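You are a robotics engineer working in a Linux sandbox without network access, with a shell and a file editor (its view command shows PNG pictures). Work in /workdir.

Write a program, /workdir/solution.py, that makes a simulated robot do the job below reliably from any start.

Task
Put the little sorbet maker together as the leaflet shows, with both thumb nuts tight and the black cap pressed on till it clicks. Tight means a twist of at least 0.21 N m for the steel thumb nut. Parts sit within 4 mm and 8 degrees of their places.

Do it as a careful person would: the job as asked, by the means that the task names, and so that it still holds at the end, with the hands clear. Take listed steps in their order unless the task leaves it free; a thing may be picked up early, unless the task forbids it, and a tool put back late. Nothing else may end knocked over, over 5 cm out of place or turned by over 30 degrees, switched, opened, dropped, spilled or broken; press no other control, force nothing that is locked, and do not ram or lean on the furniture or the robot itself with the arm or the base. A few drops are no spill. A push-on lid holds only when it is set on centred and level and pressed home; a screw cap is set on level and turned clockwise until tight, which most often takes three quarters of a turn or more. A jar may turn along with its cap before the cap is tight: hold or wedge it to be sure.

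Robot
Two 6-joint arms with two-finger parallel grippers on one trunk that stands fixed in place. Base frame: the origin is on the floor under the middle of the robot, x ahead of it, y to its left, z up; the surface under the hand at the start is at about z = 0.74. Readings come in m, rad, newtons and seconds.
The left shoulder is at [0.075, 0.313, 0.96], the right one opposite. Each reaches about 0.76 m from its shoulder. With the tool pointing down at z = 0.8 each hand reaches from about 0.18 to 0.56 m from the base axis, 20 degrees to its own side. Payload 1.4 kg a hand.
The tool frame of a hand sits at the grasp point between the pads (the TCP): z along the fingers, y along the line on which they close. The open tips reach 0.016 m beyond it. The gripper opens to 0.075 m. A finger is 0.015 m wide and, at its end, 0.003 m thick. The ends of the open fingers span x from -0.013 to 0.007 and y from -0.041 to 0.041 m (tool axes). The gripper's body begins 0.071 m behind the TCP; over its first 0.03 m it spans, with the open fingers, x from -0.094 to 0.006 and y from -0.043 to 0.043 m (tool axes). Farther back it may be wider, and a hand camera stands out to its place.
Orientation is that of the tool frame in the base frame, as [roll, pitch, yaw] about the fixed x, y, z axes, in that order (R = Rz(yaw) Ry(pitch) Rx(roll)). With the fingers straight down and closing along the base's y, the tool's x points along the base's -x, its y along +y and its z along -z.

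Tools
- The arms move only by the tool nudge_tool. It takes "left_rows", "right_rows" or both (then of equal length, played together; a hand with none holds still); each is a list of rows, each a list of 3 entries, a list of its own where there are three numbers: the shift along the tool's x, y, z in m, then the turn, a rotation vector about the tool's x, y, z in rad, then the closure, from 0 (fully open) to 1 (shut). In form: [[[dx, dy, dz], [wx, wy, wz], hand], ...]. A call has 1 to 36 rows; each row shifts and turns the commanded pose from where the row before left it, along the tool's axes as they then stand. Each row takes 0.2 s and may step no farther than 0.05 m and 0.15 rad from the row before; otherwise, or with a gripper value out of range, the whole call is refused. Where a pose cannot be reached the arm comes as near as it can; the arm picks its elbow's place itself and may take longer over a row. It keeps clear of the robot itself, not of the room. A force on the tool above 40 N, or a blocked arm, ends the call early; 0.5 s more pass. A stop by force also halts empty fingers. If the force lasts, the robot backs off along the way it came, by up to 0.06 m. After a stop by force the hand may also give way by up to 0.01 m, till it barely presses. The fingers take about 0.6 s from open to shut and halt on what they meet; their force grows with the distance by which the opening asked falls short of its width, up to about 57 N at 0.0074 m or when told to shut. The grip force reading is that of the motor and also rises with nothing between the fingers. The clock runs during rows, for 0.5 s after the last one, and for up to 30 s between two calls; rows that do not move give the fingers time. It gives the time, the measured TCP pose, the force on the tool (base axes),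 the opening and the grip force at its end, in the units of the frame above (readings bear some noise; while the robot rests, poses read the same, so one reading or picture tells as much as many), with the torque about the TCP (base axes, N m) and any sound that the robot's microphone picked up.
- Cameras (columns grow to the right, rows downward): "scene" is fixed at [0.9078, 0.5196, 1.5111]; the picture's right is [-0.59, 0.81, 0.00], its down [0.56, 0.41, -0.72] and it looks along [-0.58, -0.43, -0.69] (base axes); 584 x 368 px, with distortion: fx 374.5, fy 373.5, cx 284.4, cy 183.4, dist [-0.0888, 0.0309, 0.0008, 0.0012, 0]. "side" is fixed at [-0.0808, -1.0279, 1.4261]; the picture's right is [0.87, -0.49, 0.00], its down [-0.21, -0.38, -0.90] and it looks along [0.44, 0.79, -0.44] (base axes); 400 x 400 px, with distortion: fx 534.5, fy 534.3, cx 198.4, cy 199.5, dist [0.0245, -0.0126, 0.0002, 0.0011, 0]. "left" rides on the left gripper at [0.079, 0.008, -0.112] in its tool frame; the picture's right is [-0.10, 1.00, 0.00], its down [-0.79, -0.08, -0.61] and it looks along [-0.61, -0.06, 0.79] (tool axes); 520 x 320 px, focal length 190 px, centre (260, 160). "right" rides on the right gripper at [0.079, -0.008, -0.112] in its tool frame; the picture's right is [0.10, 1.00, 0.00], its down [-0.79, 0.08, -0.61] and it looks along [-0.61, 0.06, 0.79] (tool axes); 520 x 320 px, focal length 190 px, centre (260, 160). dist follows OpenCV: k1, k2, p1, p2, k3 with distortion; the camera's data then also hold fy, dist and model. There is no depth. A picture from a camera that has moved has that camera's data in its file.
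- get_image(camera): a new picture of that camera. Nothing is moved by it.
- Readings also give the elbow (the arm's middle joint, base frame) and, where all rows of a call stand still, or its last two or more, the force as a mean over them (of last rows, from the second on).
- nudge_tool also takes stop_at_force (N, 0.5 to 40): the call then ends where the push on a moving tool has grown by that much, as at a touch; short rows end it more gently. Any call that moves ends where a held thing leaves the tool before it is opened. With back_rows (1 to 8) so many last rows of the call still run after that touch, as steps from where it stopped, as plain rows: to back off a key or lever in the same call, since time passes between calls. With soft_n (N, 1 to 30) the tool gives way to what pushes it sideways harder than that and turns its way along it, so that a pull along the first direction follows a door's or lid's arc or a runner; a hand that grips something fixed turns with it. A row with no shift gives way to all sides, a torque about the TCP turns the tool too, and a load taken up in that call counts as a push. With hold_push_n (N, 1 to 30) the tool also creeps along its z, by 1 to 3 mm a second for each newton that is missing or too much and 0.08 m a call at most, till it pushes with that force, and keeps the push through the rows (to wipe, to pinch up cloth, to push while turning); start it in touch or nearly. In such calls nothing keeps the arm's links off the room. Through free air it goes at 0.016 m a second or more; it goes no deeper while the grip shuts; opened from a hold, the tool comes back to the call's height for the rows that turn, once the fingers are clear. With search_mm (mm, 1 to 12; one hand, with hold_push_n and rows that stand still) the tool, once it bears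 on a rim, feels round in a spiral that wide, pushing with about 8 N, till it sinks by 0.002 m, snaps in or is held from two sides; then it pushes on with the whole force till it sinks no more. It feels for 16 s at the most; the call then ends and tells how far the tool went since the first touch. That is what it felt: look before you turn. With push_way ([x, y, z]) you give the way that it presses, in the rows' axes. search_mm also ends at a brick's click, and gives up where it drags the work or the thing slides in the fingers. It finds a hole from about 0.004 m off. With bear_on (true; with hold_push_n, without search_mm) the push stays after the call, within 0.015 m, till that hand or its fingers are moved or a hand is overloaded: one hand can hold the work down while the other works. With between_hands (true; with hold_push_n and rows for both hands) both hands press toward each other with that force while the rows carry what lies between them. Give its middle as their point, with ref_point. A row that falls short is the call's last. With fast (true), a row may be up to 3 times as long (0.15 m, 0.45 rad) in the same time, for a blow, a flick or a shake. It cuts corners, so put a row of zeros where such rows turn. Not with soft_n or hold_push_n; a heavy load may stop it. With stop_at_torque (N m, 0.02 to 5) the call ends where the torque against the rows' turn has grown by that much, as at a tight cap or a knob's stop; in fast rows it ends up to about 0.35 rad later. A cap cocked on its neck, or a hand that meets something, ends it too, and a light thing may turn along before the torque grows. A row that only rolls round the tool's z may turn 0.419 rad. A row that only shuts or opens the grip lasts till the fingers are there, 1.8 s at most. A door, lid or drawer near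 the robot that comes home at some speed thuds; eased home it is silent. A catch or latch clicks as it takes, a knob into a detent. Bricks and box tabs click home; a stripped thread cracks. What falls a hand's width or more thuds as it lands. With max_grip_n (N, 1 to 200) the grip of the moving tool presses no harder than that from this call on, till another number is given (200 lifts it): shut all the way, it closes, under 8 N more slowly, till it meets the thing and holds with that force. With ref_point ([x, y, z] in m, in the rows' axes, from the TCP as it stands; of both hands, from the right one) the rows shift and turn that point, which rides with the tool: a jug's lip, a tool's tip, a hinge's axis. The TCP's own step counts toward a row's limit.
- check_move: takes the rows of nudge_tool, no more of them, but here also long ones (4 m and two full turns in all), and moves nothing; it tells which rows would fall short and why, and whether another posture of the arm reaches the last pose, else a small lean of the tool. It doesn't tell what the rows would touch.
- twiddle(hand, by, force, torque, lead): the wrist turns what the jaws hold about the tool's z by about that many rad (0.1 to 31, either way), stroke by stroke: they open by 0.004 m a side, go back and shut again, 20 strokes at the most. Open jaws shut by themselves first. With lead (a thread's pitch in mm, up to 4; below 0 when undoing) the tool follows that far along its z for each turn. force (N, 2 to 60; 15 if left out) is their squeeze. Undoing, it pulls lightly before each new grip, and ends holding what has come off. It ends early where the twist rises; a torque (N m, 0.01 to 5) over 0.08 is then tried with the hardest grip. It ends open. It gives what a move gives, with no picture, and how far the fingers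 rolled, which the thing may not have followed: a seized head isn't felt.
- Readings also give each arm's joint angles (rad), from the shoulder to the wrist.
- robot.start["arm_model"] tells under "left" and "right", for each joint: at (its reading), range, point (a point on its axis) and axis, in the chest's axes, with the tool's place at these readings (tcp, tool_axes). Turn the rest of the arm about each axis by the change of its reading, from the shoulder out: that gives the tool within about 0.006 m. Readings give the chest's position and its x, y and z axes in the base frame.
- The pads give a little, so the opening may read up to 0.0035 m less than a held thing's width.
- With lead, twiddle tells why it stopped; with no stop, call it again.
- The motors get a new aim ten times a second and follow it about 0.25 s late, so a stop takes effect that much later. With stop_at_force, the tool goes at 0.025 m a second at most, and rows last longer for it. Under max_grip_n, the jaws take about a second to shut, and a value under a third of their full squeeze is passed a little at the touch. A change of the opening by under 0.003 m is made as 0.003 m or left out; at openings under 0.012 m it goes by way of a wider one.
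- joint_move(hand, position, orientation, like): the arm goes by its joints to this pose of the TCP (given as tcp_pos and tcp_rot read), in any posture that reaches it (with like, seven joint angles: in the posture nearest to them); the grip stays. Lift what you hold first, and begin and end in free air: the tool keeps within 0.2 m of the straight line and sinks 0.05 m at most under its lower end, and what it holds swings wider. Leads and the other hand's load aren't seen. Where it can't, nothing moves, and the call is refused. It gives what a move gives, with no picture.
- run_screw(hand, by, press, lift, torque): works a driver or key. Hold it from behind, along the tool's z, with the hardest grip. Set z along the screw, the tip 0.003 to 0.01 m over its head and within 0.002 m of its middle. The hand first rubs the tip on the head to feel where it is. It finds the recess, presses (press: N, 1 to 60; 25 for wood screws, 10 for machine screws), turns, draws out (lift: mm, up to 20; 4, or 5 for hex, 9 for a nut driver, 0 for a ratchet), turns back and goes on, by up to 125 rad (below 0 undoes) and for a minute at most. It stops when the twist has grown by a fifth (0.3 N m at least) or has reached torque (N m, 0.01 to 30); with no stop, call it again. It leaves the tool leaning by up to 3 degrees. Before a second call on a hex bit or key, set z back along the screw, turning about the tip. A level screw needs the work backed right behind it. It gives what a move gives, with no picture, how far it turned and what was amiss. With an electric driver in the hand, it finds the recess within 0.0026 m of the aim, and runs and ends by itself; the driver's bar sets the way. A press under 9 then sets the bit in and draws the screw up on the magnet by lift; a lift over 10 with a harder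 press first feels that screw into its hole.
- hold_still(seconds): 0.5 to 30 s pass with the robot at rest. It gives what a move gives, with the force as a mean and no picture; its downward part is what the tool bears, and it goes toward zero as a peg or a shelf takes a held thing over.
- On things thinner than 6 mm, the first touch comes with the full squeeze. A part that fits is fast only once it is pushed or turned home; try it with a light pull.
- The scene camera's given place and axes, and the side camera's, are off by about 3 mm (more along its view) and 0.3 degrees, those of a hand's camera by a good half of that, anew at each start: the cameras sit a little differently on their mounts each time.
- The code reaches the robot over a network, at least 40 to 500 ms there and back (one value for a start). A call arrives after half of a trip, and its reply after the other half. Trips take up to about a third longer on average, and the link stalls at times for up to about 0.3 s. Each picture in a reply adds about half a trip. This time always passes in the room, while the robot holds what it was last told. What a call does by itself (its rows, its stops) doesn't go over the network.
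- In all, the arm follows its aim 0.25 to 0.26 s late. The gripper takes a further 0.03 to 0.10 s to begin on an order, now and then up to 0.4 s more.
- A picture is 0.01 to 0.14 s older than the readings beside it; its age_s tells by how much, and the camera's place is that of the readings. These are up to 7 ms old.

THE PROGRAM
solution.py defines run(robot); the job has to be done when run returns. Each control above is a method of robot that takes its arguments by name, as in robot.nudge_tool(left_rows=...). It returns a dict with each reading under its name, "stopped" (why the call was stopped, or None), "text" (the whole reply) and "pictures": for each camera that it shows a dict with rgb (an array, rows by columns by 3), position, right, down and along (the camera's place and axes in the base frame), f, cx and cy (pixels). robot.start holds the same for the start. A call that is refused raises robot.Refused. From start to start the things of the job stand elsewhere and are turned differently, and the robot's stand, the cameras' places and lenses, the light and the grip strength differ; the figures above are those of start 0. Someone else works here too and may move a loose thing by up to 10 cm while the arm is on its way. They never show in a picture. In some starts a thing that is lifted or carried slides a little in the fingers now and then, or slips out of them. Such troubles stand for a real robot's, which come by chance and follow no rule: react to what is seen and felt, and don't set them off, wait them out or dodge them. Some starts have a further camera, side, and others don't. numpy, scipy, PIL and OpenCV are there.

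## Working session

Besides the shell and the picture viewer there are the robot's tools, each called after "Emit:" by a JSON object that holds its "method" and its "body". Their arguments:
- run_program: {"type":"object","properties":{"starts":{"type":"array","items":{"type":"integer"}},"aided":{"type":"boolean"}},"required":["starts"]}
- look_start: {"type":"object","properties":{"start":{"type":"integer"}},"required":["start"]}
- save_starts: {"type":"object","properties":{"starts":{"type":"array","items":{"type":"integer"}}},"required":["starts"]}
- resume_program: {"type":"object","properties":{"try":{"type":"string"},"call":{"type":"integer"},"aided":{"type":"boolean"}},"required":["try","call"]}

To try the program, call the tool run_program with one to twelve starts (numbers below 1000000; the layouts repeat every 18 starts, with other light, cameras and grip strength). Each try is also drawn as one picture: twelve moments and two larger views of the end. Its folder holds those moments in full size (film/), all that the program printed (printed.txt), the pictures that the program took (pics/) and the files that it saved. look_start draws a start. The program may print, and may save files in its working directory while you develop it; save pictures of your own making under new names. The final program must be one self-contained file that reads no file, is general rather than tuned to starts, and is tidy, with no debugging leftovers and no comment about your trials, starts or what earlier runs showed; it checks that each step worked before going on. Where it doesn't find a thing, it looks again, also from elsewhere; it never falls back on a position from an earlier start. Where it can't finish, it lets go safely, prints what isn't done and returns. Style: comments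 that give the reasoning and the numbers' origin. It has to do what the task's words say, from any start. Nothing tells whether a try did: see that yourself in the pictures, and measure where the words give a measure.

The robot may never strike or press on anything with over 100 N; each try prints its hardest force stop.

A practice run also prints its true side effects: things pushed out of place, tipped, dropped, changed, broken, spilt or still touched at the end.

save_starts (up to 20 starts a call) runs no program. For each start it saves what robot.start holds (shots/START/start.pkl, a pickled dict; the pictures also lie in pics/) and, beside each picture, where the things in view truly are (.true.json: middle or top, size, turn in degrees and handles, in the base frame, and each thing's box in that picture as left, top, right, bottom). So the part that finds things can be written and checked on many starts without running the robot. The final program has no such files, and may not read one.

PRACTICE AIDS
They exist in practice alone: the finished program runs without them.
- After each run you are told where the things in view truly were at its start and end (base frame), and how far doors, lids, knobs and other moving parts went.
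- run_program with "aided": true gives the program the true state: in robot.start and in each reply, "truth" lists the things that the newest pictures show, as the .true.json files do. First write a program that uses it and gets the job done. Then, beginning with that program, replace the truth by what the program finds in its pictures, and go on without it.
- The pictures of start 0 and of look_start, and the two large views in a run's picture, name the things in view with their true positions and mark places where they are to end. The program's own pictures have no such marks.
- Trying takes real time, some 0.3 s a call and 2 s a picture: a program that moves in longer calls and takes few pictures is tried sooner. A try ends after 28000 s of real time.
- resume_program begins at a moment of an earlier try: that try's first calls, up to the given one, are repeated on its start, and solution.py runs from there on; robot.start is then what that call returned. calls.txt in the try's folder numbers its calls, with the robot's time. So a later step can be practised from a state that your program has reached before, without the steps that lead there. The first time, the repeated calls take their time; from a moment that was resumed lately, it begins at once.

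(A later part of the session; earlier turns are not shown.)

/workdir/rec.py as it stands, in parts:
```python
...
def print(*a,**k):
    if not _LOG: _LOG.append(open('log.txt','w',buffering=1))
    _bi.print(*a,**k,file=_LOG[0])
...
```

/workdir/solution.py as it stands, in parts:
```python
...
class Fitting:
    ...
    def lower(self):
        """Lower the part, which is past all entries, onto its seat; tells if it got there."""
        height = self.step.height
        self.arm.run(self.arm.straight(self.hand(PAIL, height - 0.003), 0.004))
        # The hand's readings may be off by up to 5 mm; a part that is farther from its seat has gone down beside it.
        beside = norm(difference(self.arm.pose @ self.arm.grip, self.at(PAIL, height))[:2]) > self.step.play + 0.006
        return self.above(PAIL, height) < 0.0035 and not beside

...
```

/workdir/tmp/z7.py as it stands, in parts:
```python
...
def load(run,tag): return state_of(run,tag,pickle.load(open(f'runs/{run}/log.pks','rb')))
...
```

View /workdir/tmp/m181.png

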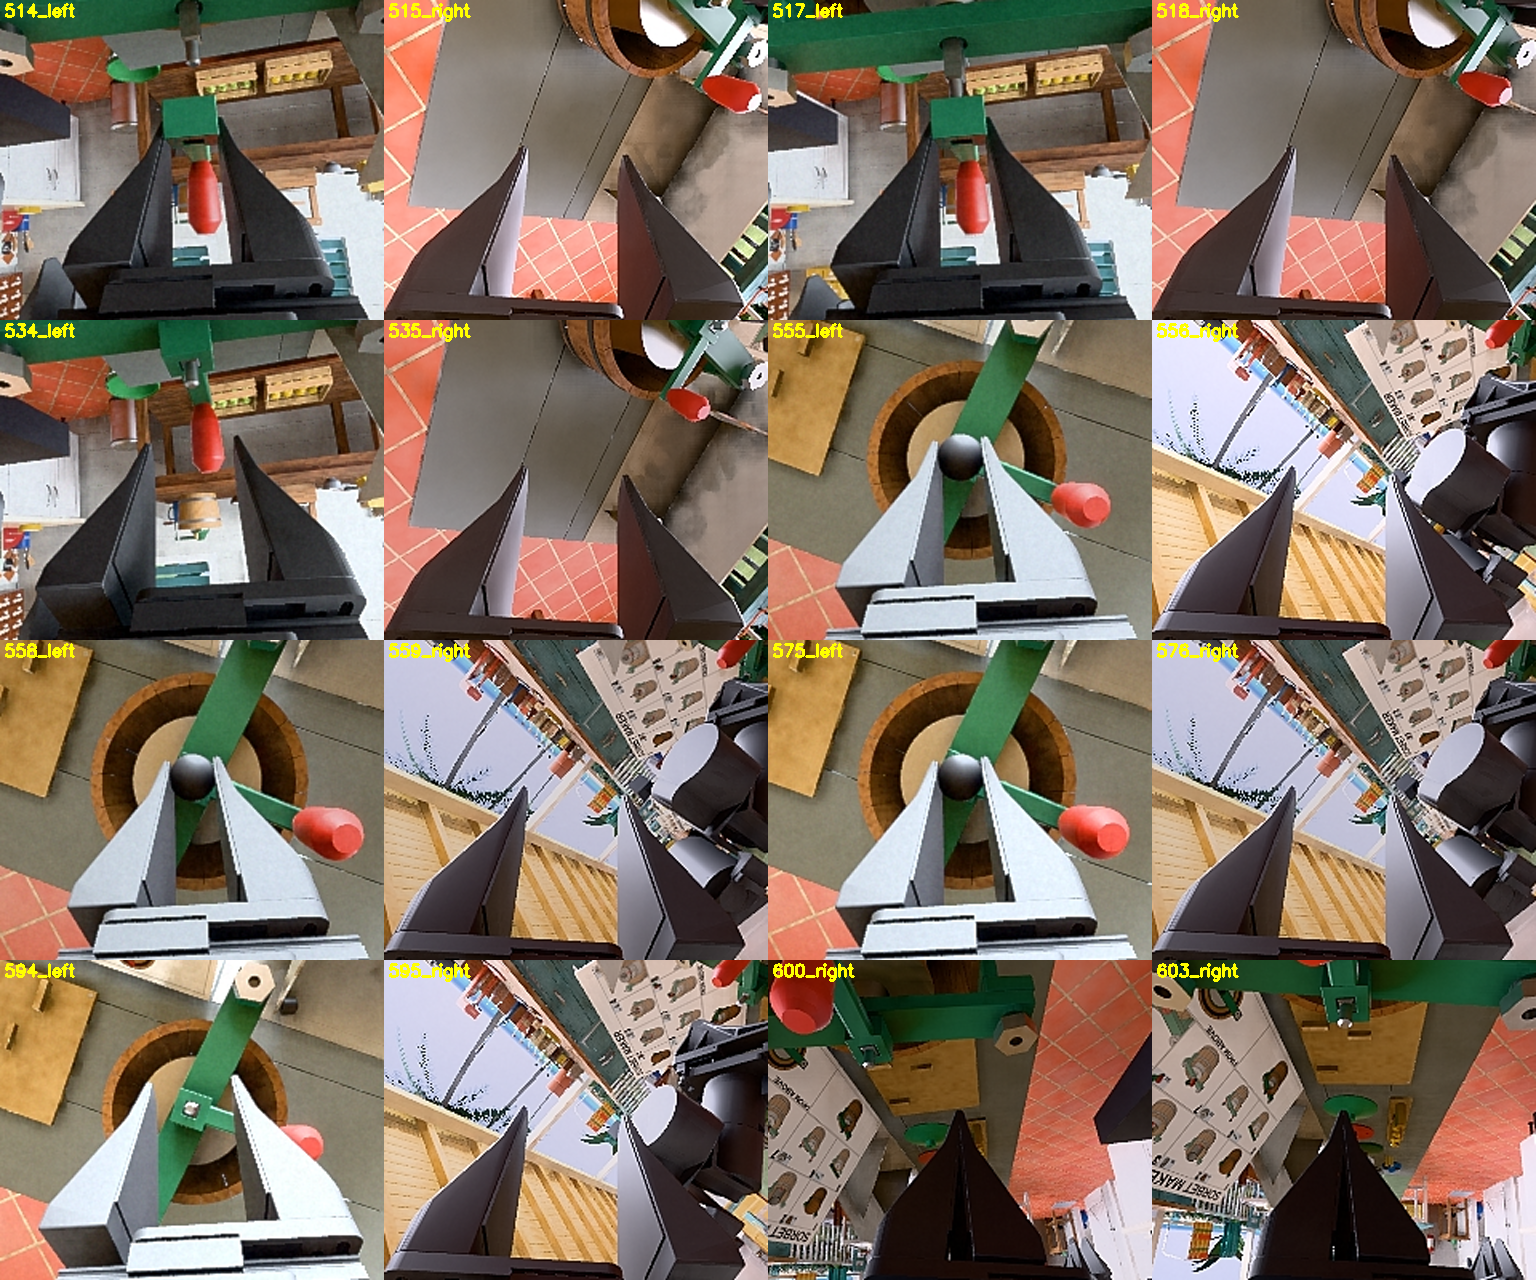

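```bash
cd /workdir && python3 - <<'E'
import cv2,numpy as np
d='runs/046_start181/pics/'
T=[]
for n in '556_right 559_right 576_right 595_right'.split():
    im=cv2.imread(d+n+'.png')
    c=cv2.resize(im[0:130,330:490],None,fx=4.5,fy=4.5,interpolation=cv2.INTER_CUBIC)
    cv2.putText(c,n,(4,16),0,0.55,(0,255,255),2)
    T.append(c)
cv2.imwrite('tmp/m181b.png',np.vstack([np.hstack(T[:2]),np.hstack(T[2:])]))
E
sed -n '/^class Fitting/,/^class Job/p' solution.py | head -170; grep -n "Step(" solution.py | tail -4
```

```text
class Fitting:
    """A held part on its way to its seat."""

    def __init__(self, scene, move, step):
        self.scene, self.arm, self.step, self.pail = scene, move.arm, step, scene.part(PAIL)
        hand = inv(self.pail.pose) @ move.goal @ move.hand
        self.seat = min(step.seats, key=lambda seat: norm(difference(seat, hand @ self.arm.grip)))

    def at(self, shape, height):
        """The part's pose when its origin is at this height of the pail or of a thing in it."""
        target, pivot = self.scene.part(shape), HUB if shape is CRANK else height
        pose = self.pail.pose @ self.seat
        pose[:3, 3] = apply(target.pose, np.r_[self.seat[:2, 3], pivot]) + (height - pivot) * EZ
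        if self.step.shape is CRANK:
            pose = pose @ spin(2, wrap(heading(target.pose) - heading(pose), 90 * DEG))
        return pose

    def hand(self, shape, height):
        return self.at(shape, height) @ inv(self.arm.grip)

    def above(self, shape, height):
        """How far the part's highest probe is above that."""
        probes = self.step.probes
        return (apply(self.arm.pose @ self.arm.grip, probes) - apply(self.at(shape, height), probes))[:, 2].max()

    def trim(self, shape, height, tolerance):
        """Set the wrist so that the shoulder alone will lower the probes onto an entry.

        A joint that moves stops anywhere within some mrad, but one at rest stays put. So only the joints that
        have to are moved, again and again till the readings agree.
        """
        arm, probes = self.arm, self.step.probes
        joints, wanted = np.arange(3, 4 + len(probes)), apply(self.at(shape, height), probes)
        for _ in range(9):
            now = apply(arm.pose @ arm.grip, probes)
            J = np.array([jacobian(arm.frames, point)[:3] for point in now])
            over, lever = (now - wanted)[:, 2], J[:, 2, 1].mean()
            miss = (now - J[..., 1] * over.mean() / lever - wanted)[:, :2]
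            levers = J[:, :2, joints].reshape(-1, len(joints))
            change = np.zeros(6)
            change[joints] = np.linalg.lstsq(levers, -miss.ravel(), rcond=None)[0]
            change[joints] *= np.abs(change[joints]) * np.abs(levers).max(0) > 0.4 * tolerance
            if norm(miss).max() < tolerance or not change.any():
                return
            change = np.clip(change, -0.04, 0.04)
            run_up = np.sign(change) * np.maximum(np.abs(change), 0.016)
            # The part must not come to lie on the entry meanwhile.
            lowest = (over + J[:, 2] @ change).min()
            change[1] = (HOVER - lowest) / lever * (lowest < 0.002)
            arm.freeze()
            arm.run([arm.goal + change - run_up * share for share in (1, 1, 0.7, 0.4, 0.15, 0)])
            arm.bias += 0.2 * np.clip(arm.goal - arm.q, -0.01, 0.01) * (run_up != 0)

    def dip(self, shape, height):
        """Lower the part past an entry by the shoulder alone, which is about level with it; tells if it went in."""
        arm = self.arm
        arm.freeze()
        for drop in (self.above(shape, height) + 0.006, 0.004):
            turn = -drop / jacobian(arm.frames, (arm.pose @ arm.grip)[:3, 3])[2, 1]
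            arm.run(np.linspace(arm.goal, arm.goal + turn * np.eye(6)[1], 5)[1:])
            # Friction holds a free part back by up to 3 mm; one that is stuck stays about level with the entry.
            if not -0.004 < self.above(shape, height) < -0.001:
                break
        return self.above(shape, height) < -0.0035

    def sink(self, shape, height):
        """Lower the part straight past an entry; tells if it went in."""
        for depth in (0.006, 0.009):
            self.arm.run(self.arm.straight(self.hand(shape, height - depth), 0.004))
            if not -0.004 < self.above(shape, height) < -0.001:
                break
        return self.above(shape, height) < -0.0035

    def rub(self, shape, height):
        """Rub the part on an entry in a widening spiral, so that it drops in where it is nearly in line."""
        arm = self.arm
        # The arm gives 5 mm a newton sideways, so the part's own spiral is some millimetres narrower.
        rows = np.arange(1, 61)
        radius = np.interp(rows, [0, 6, 54, 60], [0, 0.002, 0.008, 0])
        # The crank also has to find the square of the shaft, which may have turned under the lid.
        twist = 0.4 * np.sin(0.21 * rows) if self.step.shape is CRANK else 0.02 * np.sin(0.47 * rows)
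        twist *= np.minimum(radius / 0.004, 1)
        # Circling rolls the dasher round in the bridge, so the second half goes the other way.
        angle = 0.8 * np.abs(rows - 34)
        circles = shift(radius[:, None] * np.c_[np.cos(angle), np.sin(angle), 0 * rows])
        path = arm.within_reach(circles @ self.at(shape, height) @ spin(2, twist) @ inv(arm.grip), arm.play)
        arm.run(path, np.outer(ramp(len(path), 3) * 2.5, -EZ))

    def feel_for(self, shape, height):
        self.rub(shape, height)
        return self.sink(shape, height)

    def lower(self):
        """Lower the part, which is past all entries, onto its seat; tells if it got there."""
        height = self.step.height
        self.arm.run(self.arm.straight(self.hand(PAIL, height - 0.003), 0.004))
        # The hand's readings may be off by up to 5 mm; a part that is farther from its seat has gone down beside it.
        beside = norm(difference(self.arm.pose @ self.arm.grip, self.at(PAIL, height))[:2]) > self.step.play + 0.006
        return self.above(PAIL, height) < 0.0035 and not beside

    def on_pin(self):
        """Whether a nut or the cap is on its pin.

        The fingers hide too much of it to tell that by its height. But off the pin it follows a tug of 9 mm to
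        either side more than half of the way, and on it only by its play.
        """
        arm, places = self.arm, []
        self.lower()
        arm.freeze()
        T = shift(0, 0, 2.5 * MM) @ arm.target
        for side in (1, -1):
            arm.run(arm.straight(T @ shift(0, 0.009 * side, 0), 0.004))
            places.append((inv(T) @ arm.pose @ arm.grip)[1, 3])
        arm.run(arm.straight(T, 0.004))
        return places[0] - places[1] < 0.0045 + self.step.play


class Strokes:
    """A hand round a nut on its stud. Angles count clockwise from the start of the hand's sweep."""
    GRIP = 32       # N; the fingers then slip round the nut at about 0.5 N m, before the pail would turn

    def __init__(self, move, doubt):
        self.move, self.arm, self.nut = move, move.arm, move.body
        self.doubt = doubt              # by how many turns the nut may be nearer to the bridge than counted
        self.hold = shift(-self.nut.position) @ self.nut.pose @ move.hand
        self.flats = move.sweep / 2 + np.arctan2(move.hand[1, 1], move.hand[0, 1])    # where the pads lie on flats
        self.offset = np.zeros(3)       # makes up for where the hand comes to rest between strokes
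        self.loose = [0.1]              # torque readings while the nut runs freely; they are mostly the joints' friction

    @property
    def angle(self):
        return self.move.sweep / 2 - heading(self.arm.pose @ inv(self.hold))

    @property
    def to_go(self):
        """How many turns the nut is still above the bridge."""
        return (self.nut.expected[2, 3] / MM - BRIDGE_TOP) / PITCH

    def hand(self, angle):
        return shift(self.nut.position + self.offset) @ spin(2, self.move.sweep / 2 - angle) @ self.hold

    def arc(self, end, pace):
        """The joint path round the nut; each gear takes up its play in the direction in which it is going."""
        hands = self.hand(np.linspace(self.angle, end, 2 + int(abs(end - self.angle) / pace)))
        return self.arm.within_reach(hands, np.clip(np.gradient(self.arm.solve(hands), axis=0) / 0.002, -1, 1))

    def count(self, turned):
        change = upright([0, 0, -PITCH * MM * min(turned / (2 * np.pi), self.to_go)], -turned)
        self.nut.pose, self.nut.expected = self.nut.pose @ change, self.nut.expected @ change
        self.flats += turned

    def regrip(self):
        """Open the fingers, turn back and close them on the first flats; a loose nut lines up with them."""
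        arm, first = self.arm, max((self.flats + 20 * DEG) % FLAT - 20 * DEG, 0)
        for start in np.minimum((first + np.array([0, 45, 30, 15]) * DEG) % FLAT, self.move.sweep):
            back = self.arc(start, 0.14)
            stopped = arm.play_rows(arm.finger_rows(self.move.opening) + arm.rows([*back, back[-1]]) + arm.finger_rows(0),
                                    max_grip_n=self.GRIP)
            miss = difference(self.hand(start), arm.pose)[:3] - self.offset
            if stopped or not 0.022 < arm.opening < 0.031:
                self.nut.lost = True
                raise Trouble(f"the fingers closed to {arm.opening / MM:.0f} mm on a nut")
            # Along the closing line it is the nut that centres the hand.
            self.offset = np.clip(self.offset + 0.5 * (miss - miss @ arm.pose[:3, 1] * arm.pose[:3, 1]), -0.005, 0.005)
            if arm.opening < ON_FLATS:
                self.count(wrap(self.angle - self.flats, FLAT))
                return

    def turn(self, end):
        """Turn the nut on to this angle; tells if it is then tight. In its first turn it is pressed on with 2 N."""
2002:         Step("the first nut tight", NUT, 0.05, THREAD, 0.2, [(PAIL, STUD_TOP, 0.6)], x=STUD_X),
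2003:         Step("the second nut tight", NUT, 0.05, THREAD, 0.2, [(PAIL, STUD_TOP, 0.6)], x=-STUD_X),
2004:         Step("the crank on the shaft", CRANK, 0.1, BRIDGE_TOP, 2.5,
2006:         Step("the cap pressed on", CAP, 0.01, 205, 2.5, [(CRANK, 30, 0.8)])]
```

View /workdir/tmp/m181b.png

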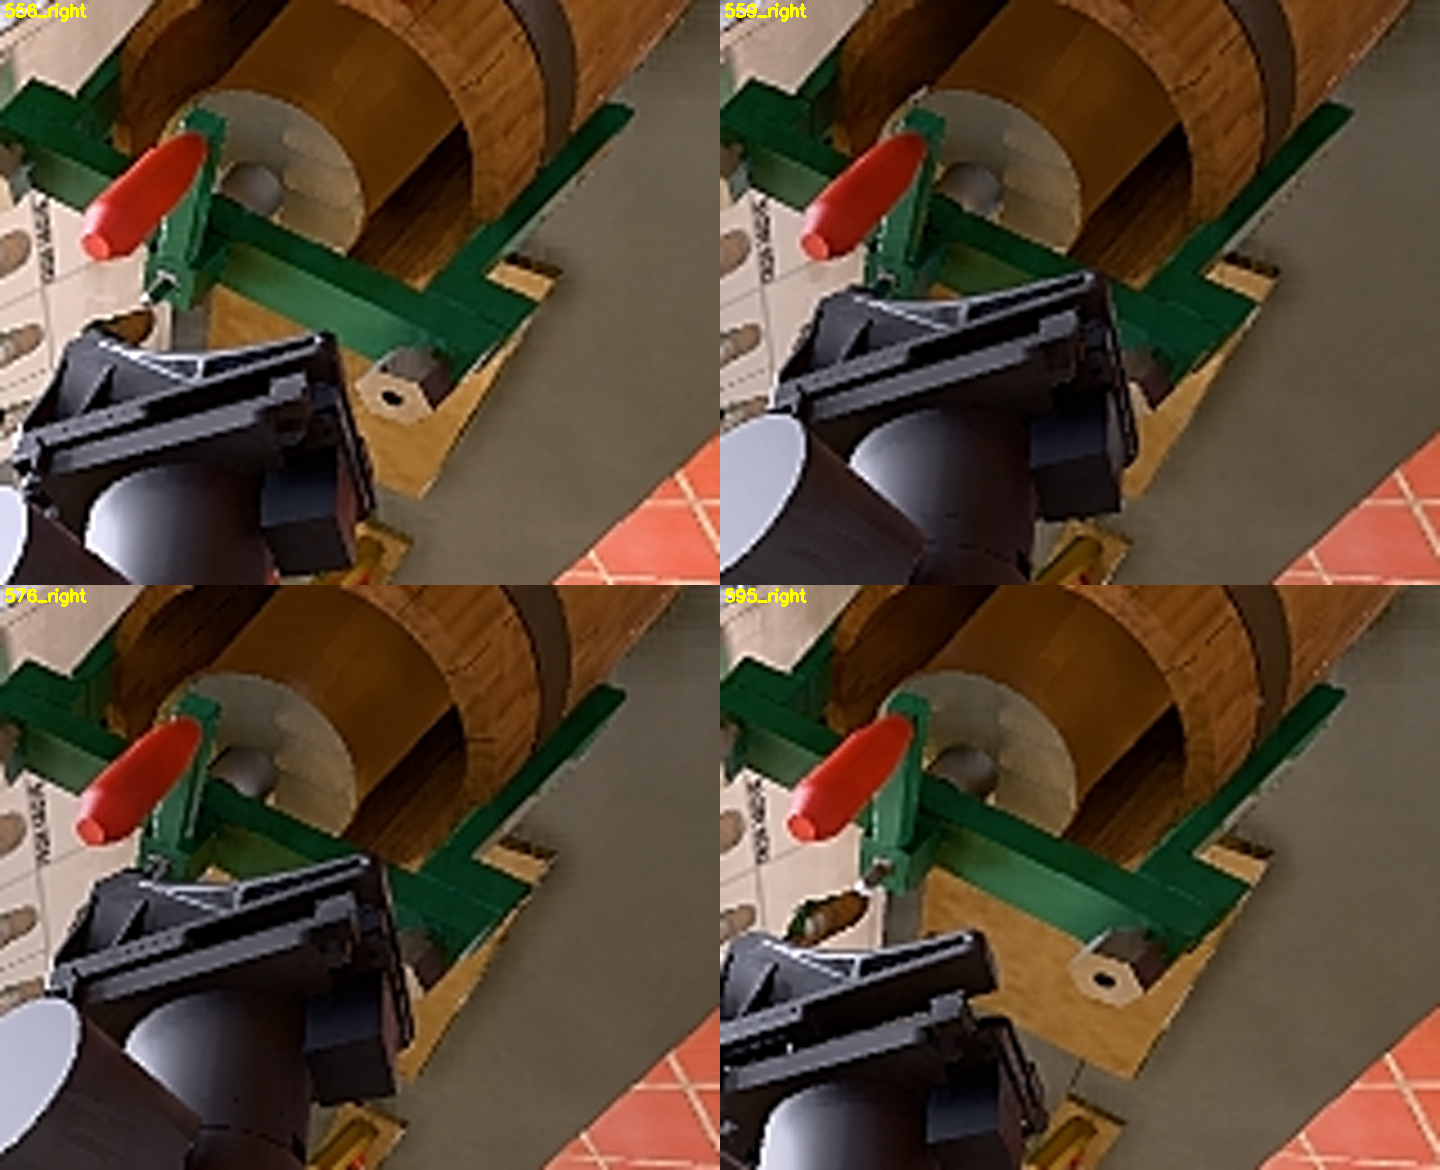

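```bash
cd /workdir; sed -n '/^def arm_as_body/,/^def [b-z]/p' solution.py | head -40; sed -n '/^def gripper_corners/,/^$/p' solution.py; sed -n '/    def lookouts/,/    def [m-z]/p' solution.py | head -50; python3 - <<'E'
import cv2,numpy as np,glob,os,json,re
T=[]
for d in sorted(glob.glob('runs/045_*')+glob.glob('runs/046_*')):
    fs=sorted(f for f in os.listdir(d+'/pics') if f.endswith('.png') and not f.startswith('000'))
    ids=[(int(f[:3]),f) for f in fs]
    pairs=[(a[1],b[1]) for a,b in zip(ids,ids[1:]) if b[0]==a[0]+1 and a[1][4:]!=b[1][4:]]
    own,side=pairs[-2]
    im=cv2.imread(d+'/pics/'+side)
    cv2.putText(im,d[-3:]+' '+side,(4,16),0,0.6,(0,255,255),2)
    T.append(cv2.resize(im,None,fx=0.92,fy=0.92))
cv2.imwrite('tmp/obs.png',np.vstack([np.hstack(T[i:i+4]) for i in range(0,16,4)]))
E
```

```text
def arm_as_body(arm):
    """What an arm hides from the other hand's camera."""
    frames, cube = arm.frames, grid([1, 1, 1], 1)
    shape = Shape("arm").slab((-82, -6), (-36, 36), (-210, -105)).slab((-6, 108), (-24, 24), (-146, -96))
    for corners in gripper_corners(arm.opening):
        shape.block((corners[:, None] + 1.5 * MM * cube).reshape(-1, 3))
    joints = np.vstack([frames[2:5, :3, 3], apply(frames[4], WRIST_MOTOR[1])])
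    for link in itertools.pairwise(apply(inv(frames[6]), joints)):
        shape.block((np.array(link)[:, None] + 0.033 * cube).reshape(-1, 3))
    return Body(shape, frames[6])


def set_upright(body):
def gripper_corners(opening):
    """Corners of the two fingers and of the gripper's body (tool frame)."""
    finger = np.array([[x, opening / 2 + y, z] for z, *xs, thick in FINGER for x in xs for y in (0, thick)])
    body = np.array(list(itertools.product([-0.094, 0.01], [-0.043, 0.043], [-0.069, -0.105])))
    return [finger, finger * [1, -1, 1], body]

    def lookouts(self, arm, centre, room, count, farthest=0.36):
        """Views that the arm's camera could have of centre, from postures drawn at random."""
        # The wrist is bent no farther than in the survey, where the calibration holds.
        q = self.rng.uniform([-1.5, -1.0, -1.0, -0.4, -1.0, -1.7], [1.5, 1.3, 1.2, 1.42, 1.0, 1.7], (30000, 6))
        x, y, z = apply(inv(forward(arm.side, q) @ arm.mount()), centre[None])[:, 0].T
        # The gripper covers the picture's lower middle.
        q = q[(z > 0.13) & (z < farthest) & (np.abs(x) < 0.6 * z) & (y < -0.1 * z) & (y > -0.6 * z)][:500]
        views = [self.imagine(arm, posture) for posture in q[room.gap(q) > 0.02][:count]]
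        blockers = [arm_as_body(self.other(arm))]
        for view in views:
            view.blockers = blockers
        return views

    def shift_with(self, body, pose):
```

View /workdir/tmp/obs.png

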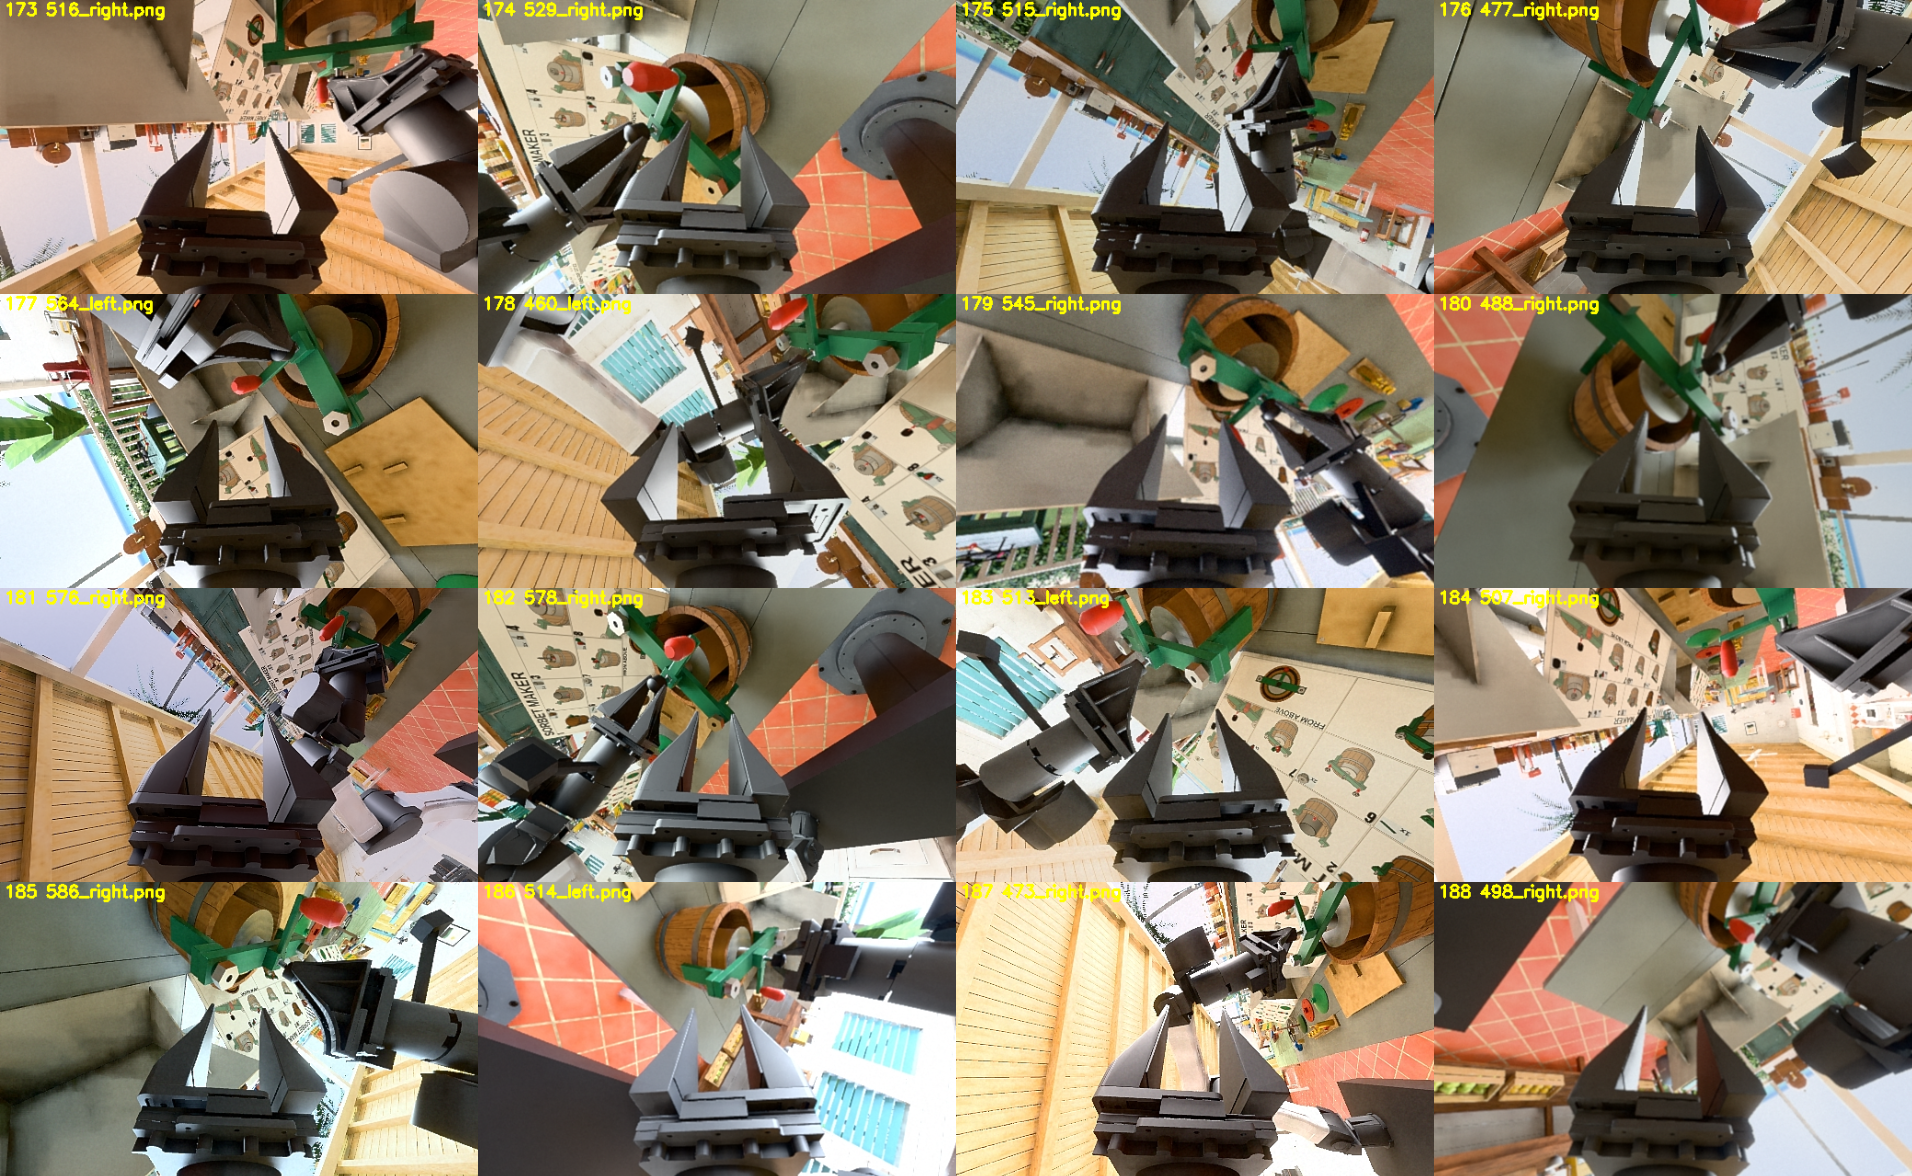

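```bash
cd /workdir && md5sum solution.py runs/04[56]_*/solution.py | cut -c1-32 | sort | uniq -c; python3 - <<'E'
import os,glob,json,numpy as np
print(json.load(open(sorted(glob.glob('runs/046_start182/pics/1*.json'))[0])))
for d in sorted(glob.glob('runs/045_*')+glob.glob('runs/046_*'))[6:]:
    fs=sorted(f for f in os.listdir(d+'/pics') if f.endswith('.png') and not f.startswith('000'))
    ids=[(int(f[:3]),f[4].upper()) for f in fs]
    out=[];k=0
    while k<len(ids):
        if k+1<len(ids) and ids[k+1][0]==ids[k][0]+1 and ids[k+1][1]!=ids[k][1]:
            out.append(f"[{ids[k][1]}{ids[k][0]}]");k+=2
        else:
            out.append(f"{ids[k][1].lower()}{ids[k][0]}");k+=1
    print(d[-3:],len(ids),' '.join(o for o in out));print()
E
```

```text
     17 4bfd82536fc388ac90b5a4bf2fb20800
{'position': [0.2947, 0.2391, 1.1382], 'right': [0.608, 0.7866, 0.1077], 'down': [0.2461, -0.3159, 0.9163], 'along': [0.7547, -0.5306, -0.3857], 'f': 189.9, 'cx': 260.0, 'cy': 160.0, 'age_s': 0.02}
179 109 l7 l10 l12 l15 l17 l20 l23 l25 l28 l30 l33 l36 r40 r42 r45 r48 r50 r53 r56 r58 r61 r63 r66 r69 r73 r76 r83 [R88] [R93] [R106] r112 r115 r122 [R128] [R136] r143 r146 r155 [R159] [R170] [R188] l195 l198 l209 r214 r218 r227 [R232] [R238] [R259] l264 l267 l275 [L279] [L282] [L302] l307 l310 l369 l372 l379 [L384] [L387] [L402] r407 r411 l470 l473 l486 r491 r493 l497 l500 l506 [L510] [L513] [L522] l527 l530 l537 [L541] [L544] [L558] l563 l566 l584

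180 107 l7 l10 l12 l15 l17 l20 l23 l25 l28 l31 l33 l37 r41 r44 r46 r49 r51 r54 r57 r59 r62 r64 r67 r70 r74 r77 r84 [R89] [R94] [R103] r109 r112 r119 r125 l127 [R134] r141 r145 r153 [R159] [R169] [R187] l193 l196 l203 [L207] [L214] [L234] l240 l243 l249 [L254] [L257] [L275] l280 l283 l330 l333 l339 [L344] [L347] [L370] r375 r378 l438 l441 l448 [L452] [L455] [L466] l471 l474 l480 [L484] [L487] [L504] r509 r512 r529 r531 r534 r543 l547 l550 l559

181 146 l7 l10 l12 l15 l17 l20 l23 l25 l28 l31 l33 l37 r41 r44 r46 r49 r51 r54 r57 r59 r62 r64 r67 r70 r74 r77 r86 [R91] [R95] [R114] r120 r123 r131 [R136] [R144] r151 r154 r162 [R166] [R180] [R187] l194 l197 l205 [L210] [L216] [L237] l242 l245 l254 l256 l260 l262 l265 l271 [L276] [L279] [L297] l303 l306 l353 l356 l363 [L367] [L370] [L393] r399 r402 l500 l503 l510 [L514] [L517] [L534] l540 l543 l551 [L555] [L558] [L575] [L594] r600 r603 l610 l612 r618 l622 l625 r629 r632 l637 l640 r645 r647 r649 l653 r659 r662 l667 l670 r676 r678 r681 r683 r685 r688 r690 r693 r695 r697 l702 l704 l706 l708 l710 l712 r716 r719 r721 r723 r725 r729

182 121 l7 l10 l12 l15 l17 l20 l23 l25 l28 l30 l33 l36 r40 r42 r45 r48 r50 r53 r56 r58 r61 r63 r66 r69 r73 r76 r87 l92 l95 l102 [L108] [L112] [L120] r126 r129 r136 [R141] [R149] l156 l159 l168 [L173] [L184] [L191] l197 l200 l208 [L212] [L218] [L230] l236 l239 l247 [L251] [L254] [L269] l276 l279 l323 l327 l334 l337 l340 l342 l345 l351 [L355] l366 l368 l371 l377 [L382] [L385] [L396] l401 l404 l499 l502 l508 [L513] l524 l527 l530 l537 [L541] [L544] [L553] l558 l561 l570 [L574] [L577] [L597] l602 l605 l617

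183 106 l7 l10 l12 l15 l17 l20 l22 l25 l27 l29 l32 l35 r39 r41 r44 r46 r49 r51 r54 r56 r59 r61 r64 r67 r71 r74 r83 [R88] [R92] [R100] r106 r109 r117 [R123] [R131] r138 r141 r151 [R156] [R168] [R183] l190 l193 l200 [L204] [L211] [L220] l227 l230 l237 [L241] [L244] [L262] l268 l271 l331 l334 l341 [L345] [L348] [L370] r376 r379 l424 l427 l441 l444 r450 l456 l459 l467 [L471] [L474] [L490] r496 r498 r505 [R509] [R512] [R532] r537 r540 r552

184 106 l7 l10 l12 l15 l17 l20 l23 l25 l28 l31 l33 l36 r40 r42 r45 r48 r50 r53 r56 r58 r61 r63 r66 r69 r73 r76 r83 [R88] [R93] [R108] r114 r117 r125 [R130] [R142] r148 r151 r158 r161 r163 r166 r169 r178 [R182] [R197] [R213] l220 l223 l229 [L234] [L240] [L250] l256 l259 l266 [L270] [L273] [L293] l299 l302 l347 l350 l357 [L361] [L364] [L387] r392 r395 l455 l458 l464 [L469] [L472] [L482] l487 l490 l498 [L503] [L506] [L519] l524 l527 l544

185 124 l7 l10 l12 l15 l17 l20 l23 l25 l28 l30 l33 l36 r40 r42 r45 r48 r50 r53 r56 r58 r61 r63 r66 r69 r73 r76 r84 [R89] [R93] [R105] r111 r114 r121 [R126] [R134] r140 r143 r150 r154 r156 r158 r162 r170 [R174] [R189] [R204] l210 l214 l229 l231 r237 l243 l246 l253 [L259] [L267] [L276] l282 l286 l294 [L299] [L302] [L315] l321 l324 r382 r385 r392 [R397] [R400] [R419] r425 r428 l473 l476 l484 [L489] [L492] [L516] l526 r530 r533 r539 [R544] [R547] [R561] l567 l570 l578 [L582] [L585] [L600] r605 r608 r627 r629 r632 r641

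186 108 l7 l10 l12 l15 l17 l20 l22 l25 l28 l30 l33 l36 r40 r42 r45 r47 r50 r52 r55 r57 r60 r62 r65 r68 r72 r75 r83 [R89] [R93] [R102] r108 r111 r119 [R124] [R132] r138 r141 r151 [R155] [R163] [R178] l185 l188 l196 [L201] [L208] [L225] r233 r236 r244 [R248] [R251] [R275] r281 r284 r328 r331 r339 [R343] [R346] [R365] r370 r373 l432 l435 l448 r454 r457 l461 l464 l472 [L476] [L479] [L489] r495 r498 r506 [R510] [R513] [R534] r540 r543 r564 r567 r583

187 101 l7 l10 l12 l15 l17 l20 l23 l26 l28 l31 l33 l37 r41 r44 r46 r49 r51 r54 r57 r59 r62 r64 r67 r70 r74 r77 r85 [R90] [R94] [R106] r112 r115 r124 [R130] [R138] l144 l147 l154 [L158] [L169] [L188] l194 l197 l204 [L209] [L215] [L229] l235 l238 l245 [L249] [L252] [L263] l268 l271 l317 l320 l326 [L330] [L334] [L351] r358 r361 l421 l424 l431 [L435] [L438] [L450] l456 l459 l465 [L469] [L472] [L489] l494 l497 l512

188 112 l7 l10 l12 l15 l17 l20 l23 l25 l28 l30 l33 l36 r40 r43 r45 r48 r50 r53 r56 r58 r61 r63 r66 r69 l73 r78 r81 r83 r87 r94 [R98] l112 l114 l117 l119 l122 l129 [L134] [L138] [L150] r155 r159 r165 [R171] [R179] r185 r188 r195 [R199] [R207] [R216] l223 l227 l233 l237 r239 [L244] [L258] l263 l266 l274 [L279] [L282] [L293] l300 l303 l348 l351 l359 [L364] [L367] [L377] l382 l385 l443 l446 l452 [L456] [L459] [L475] l480 l483 l490 [L494] [L497] [L508] l513 l516 l528
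```

```bash
cd /workdir && python3 - <<'E'
import cv2,numpy as np,glob
def sheet(rows,name):
    R=[]
    for s,ps in rows:
        d=glob.glob(f'runs/04[56]_start{s}')[0]+'/pics/'
        T=[]
        for p in ps.split():
            im=cv2.imread(d+f"{int(p[1:]):03d}_{'left' if p[0]=='l' else 'right'}.png")
            im=cv2.resize(im[0:250,90:430],(272,200),interpolation=cv2.INTER_AREA)
            cv2.putText(im,f'{s} {p}',(3,14),0,0.5,(0,255,255),2);T.append(im)
        T+= [np.zeros_like(T[0])]*(7-len(T))
        R.append(np.hstack(T))
    cv2.imwrite(name,np.vstack(R))
sheet([(179,'l198 l209 r214 r218 l473 l486 r491'),(180,'r112 r119 r125 l127 r134 r529 r543'),(182,'r76 r87 l95 l327 l334 l337 l345'),
       (182,'l351 l355 l366 l368 l508 l513 l524'),(183,'l427 l441 l444 r450 l456 l459 l467'),(184,'r151 r158 r161 r163 r166 r169 r178')],'tmp/s1.png')
sheet([(185,'r143 r150 r154 r156 r162 l214 l229'),(185,'l231 r237 l246 l516 l526 r533 r627'),(186,'l435 l448 r454 r457 l464 r564 r567'),
       (188,'r78 r81 r87 r94 r98 l112 l114'),(188,'l119 l122 l129 l227 l233 l237 r239')],'tmp/s2.png')
E
```

```text
(no output)
```

View /workdir/tmp/s1.png

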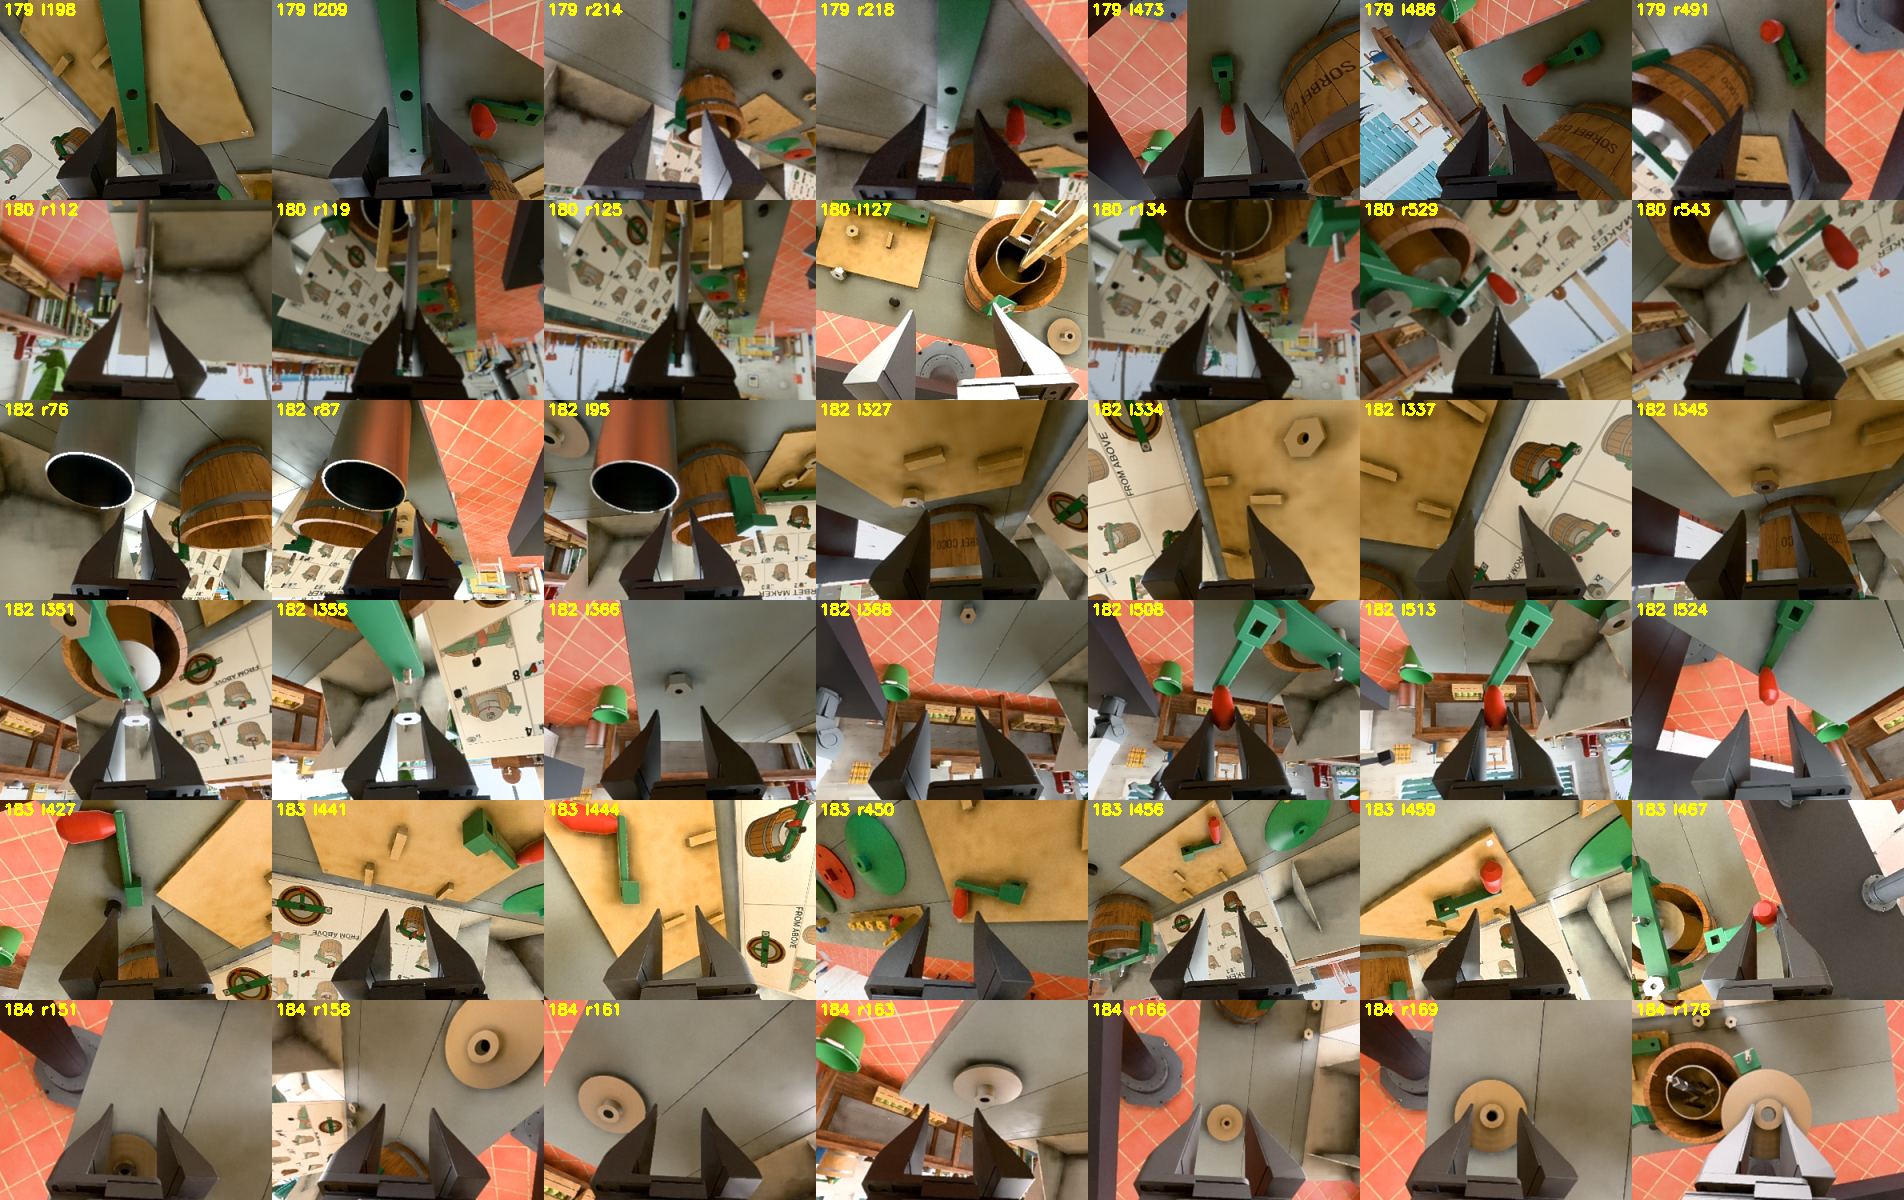

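View /workdir/tmp/s2.png

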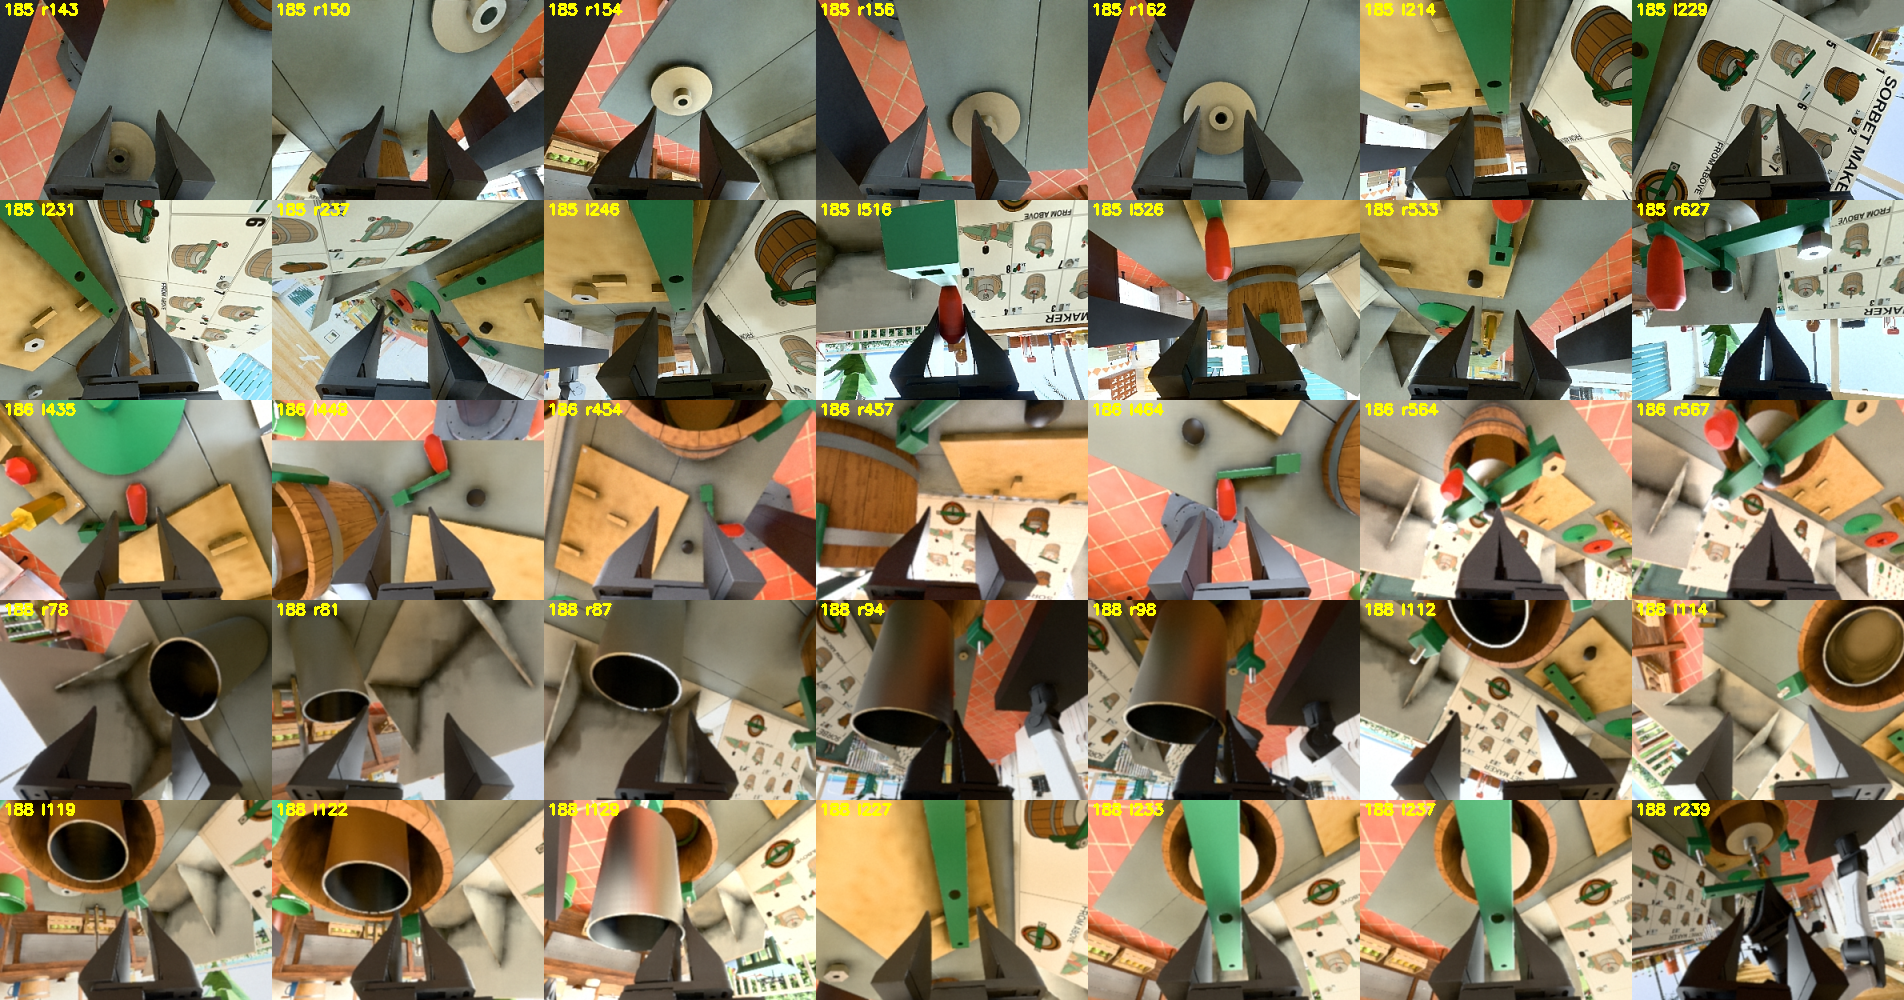

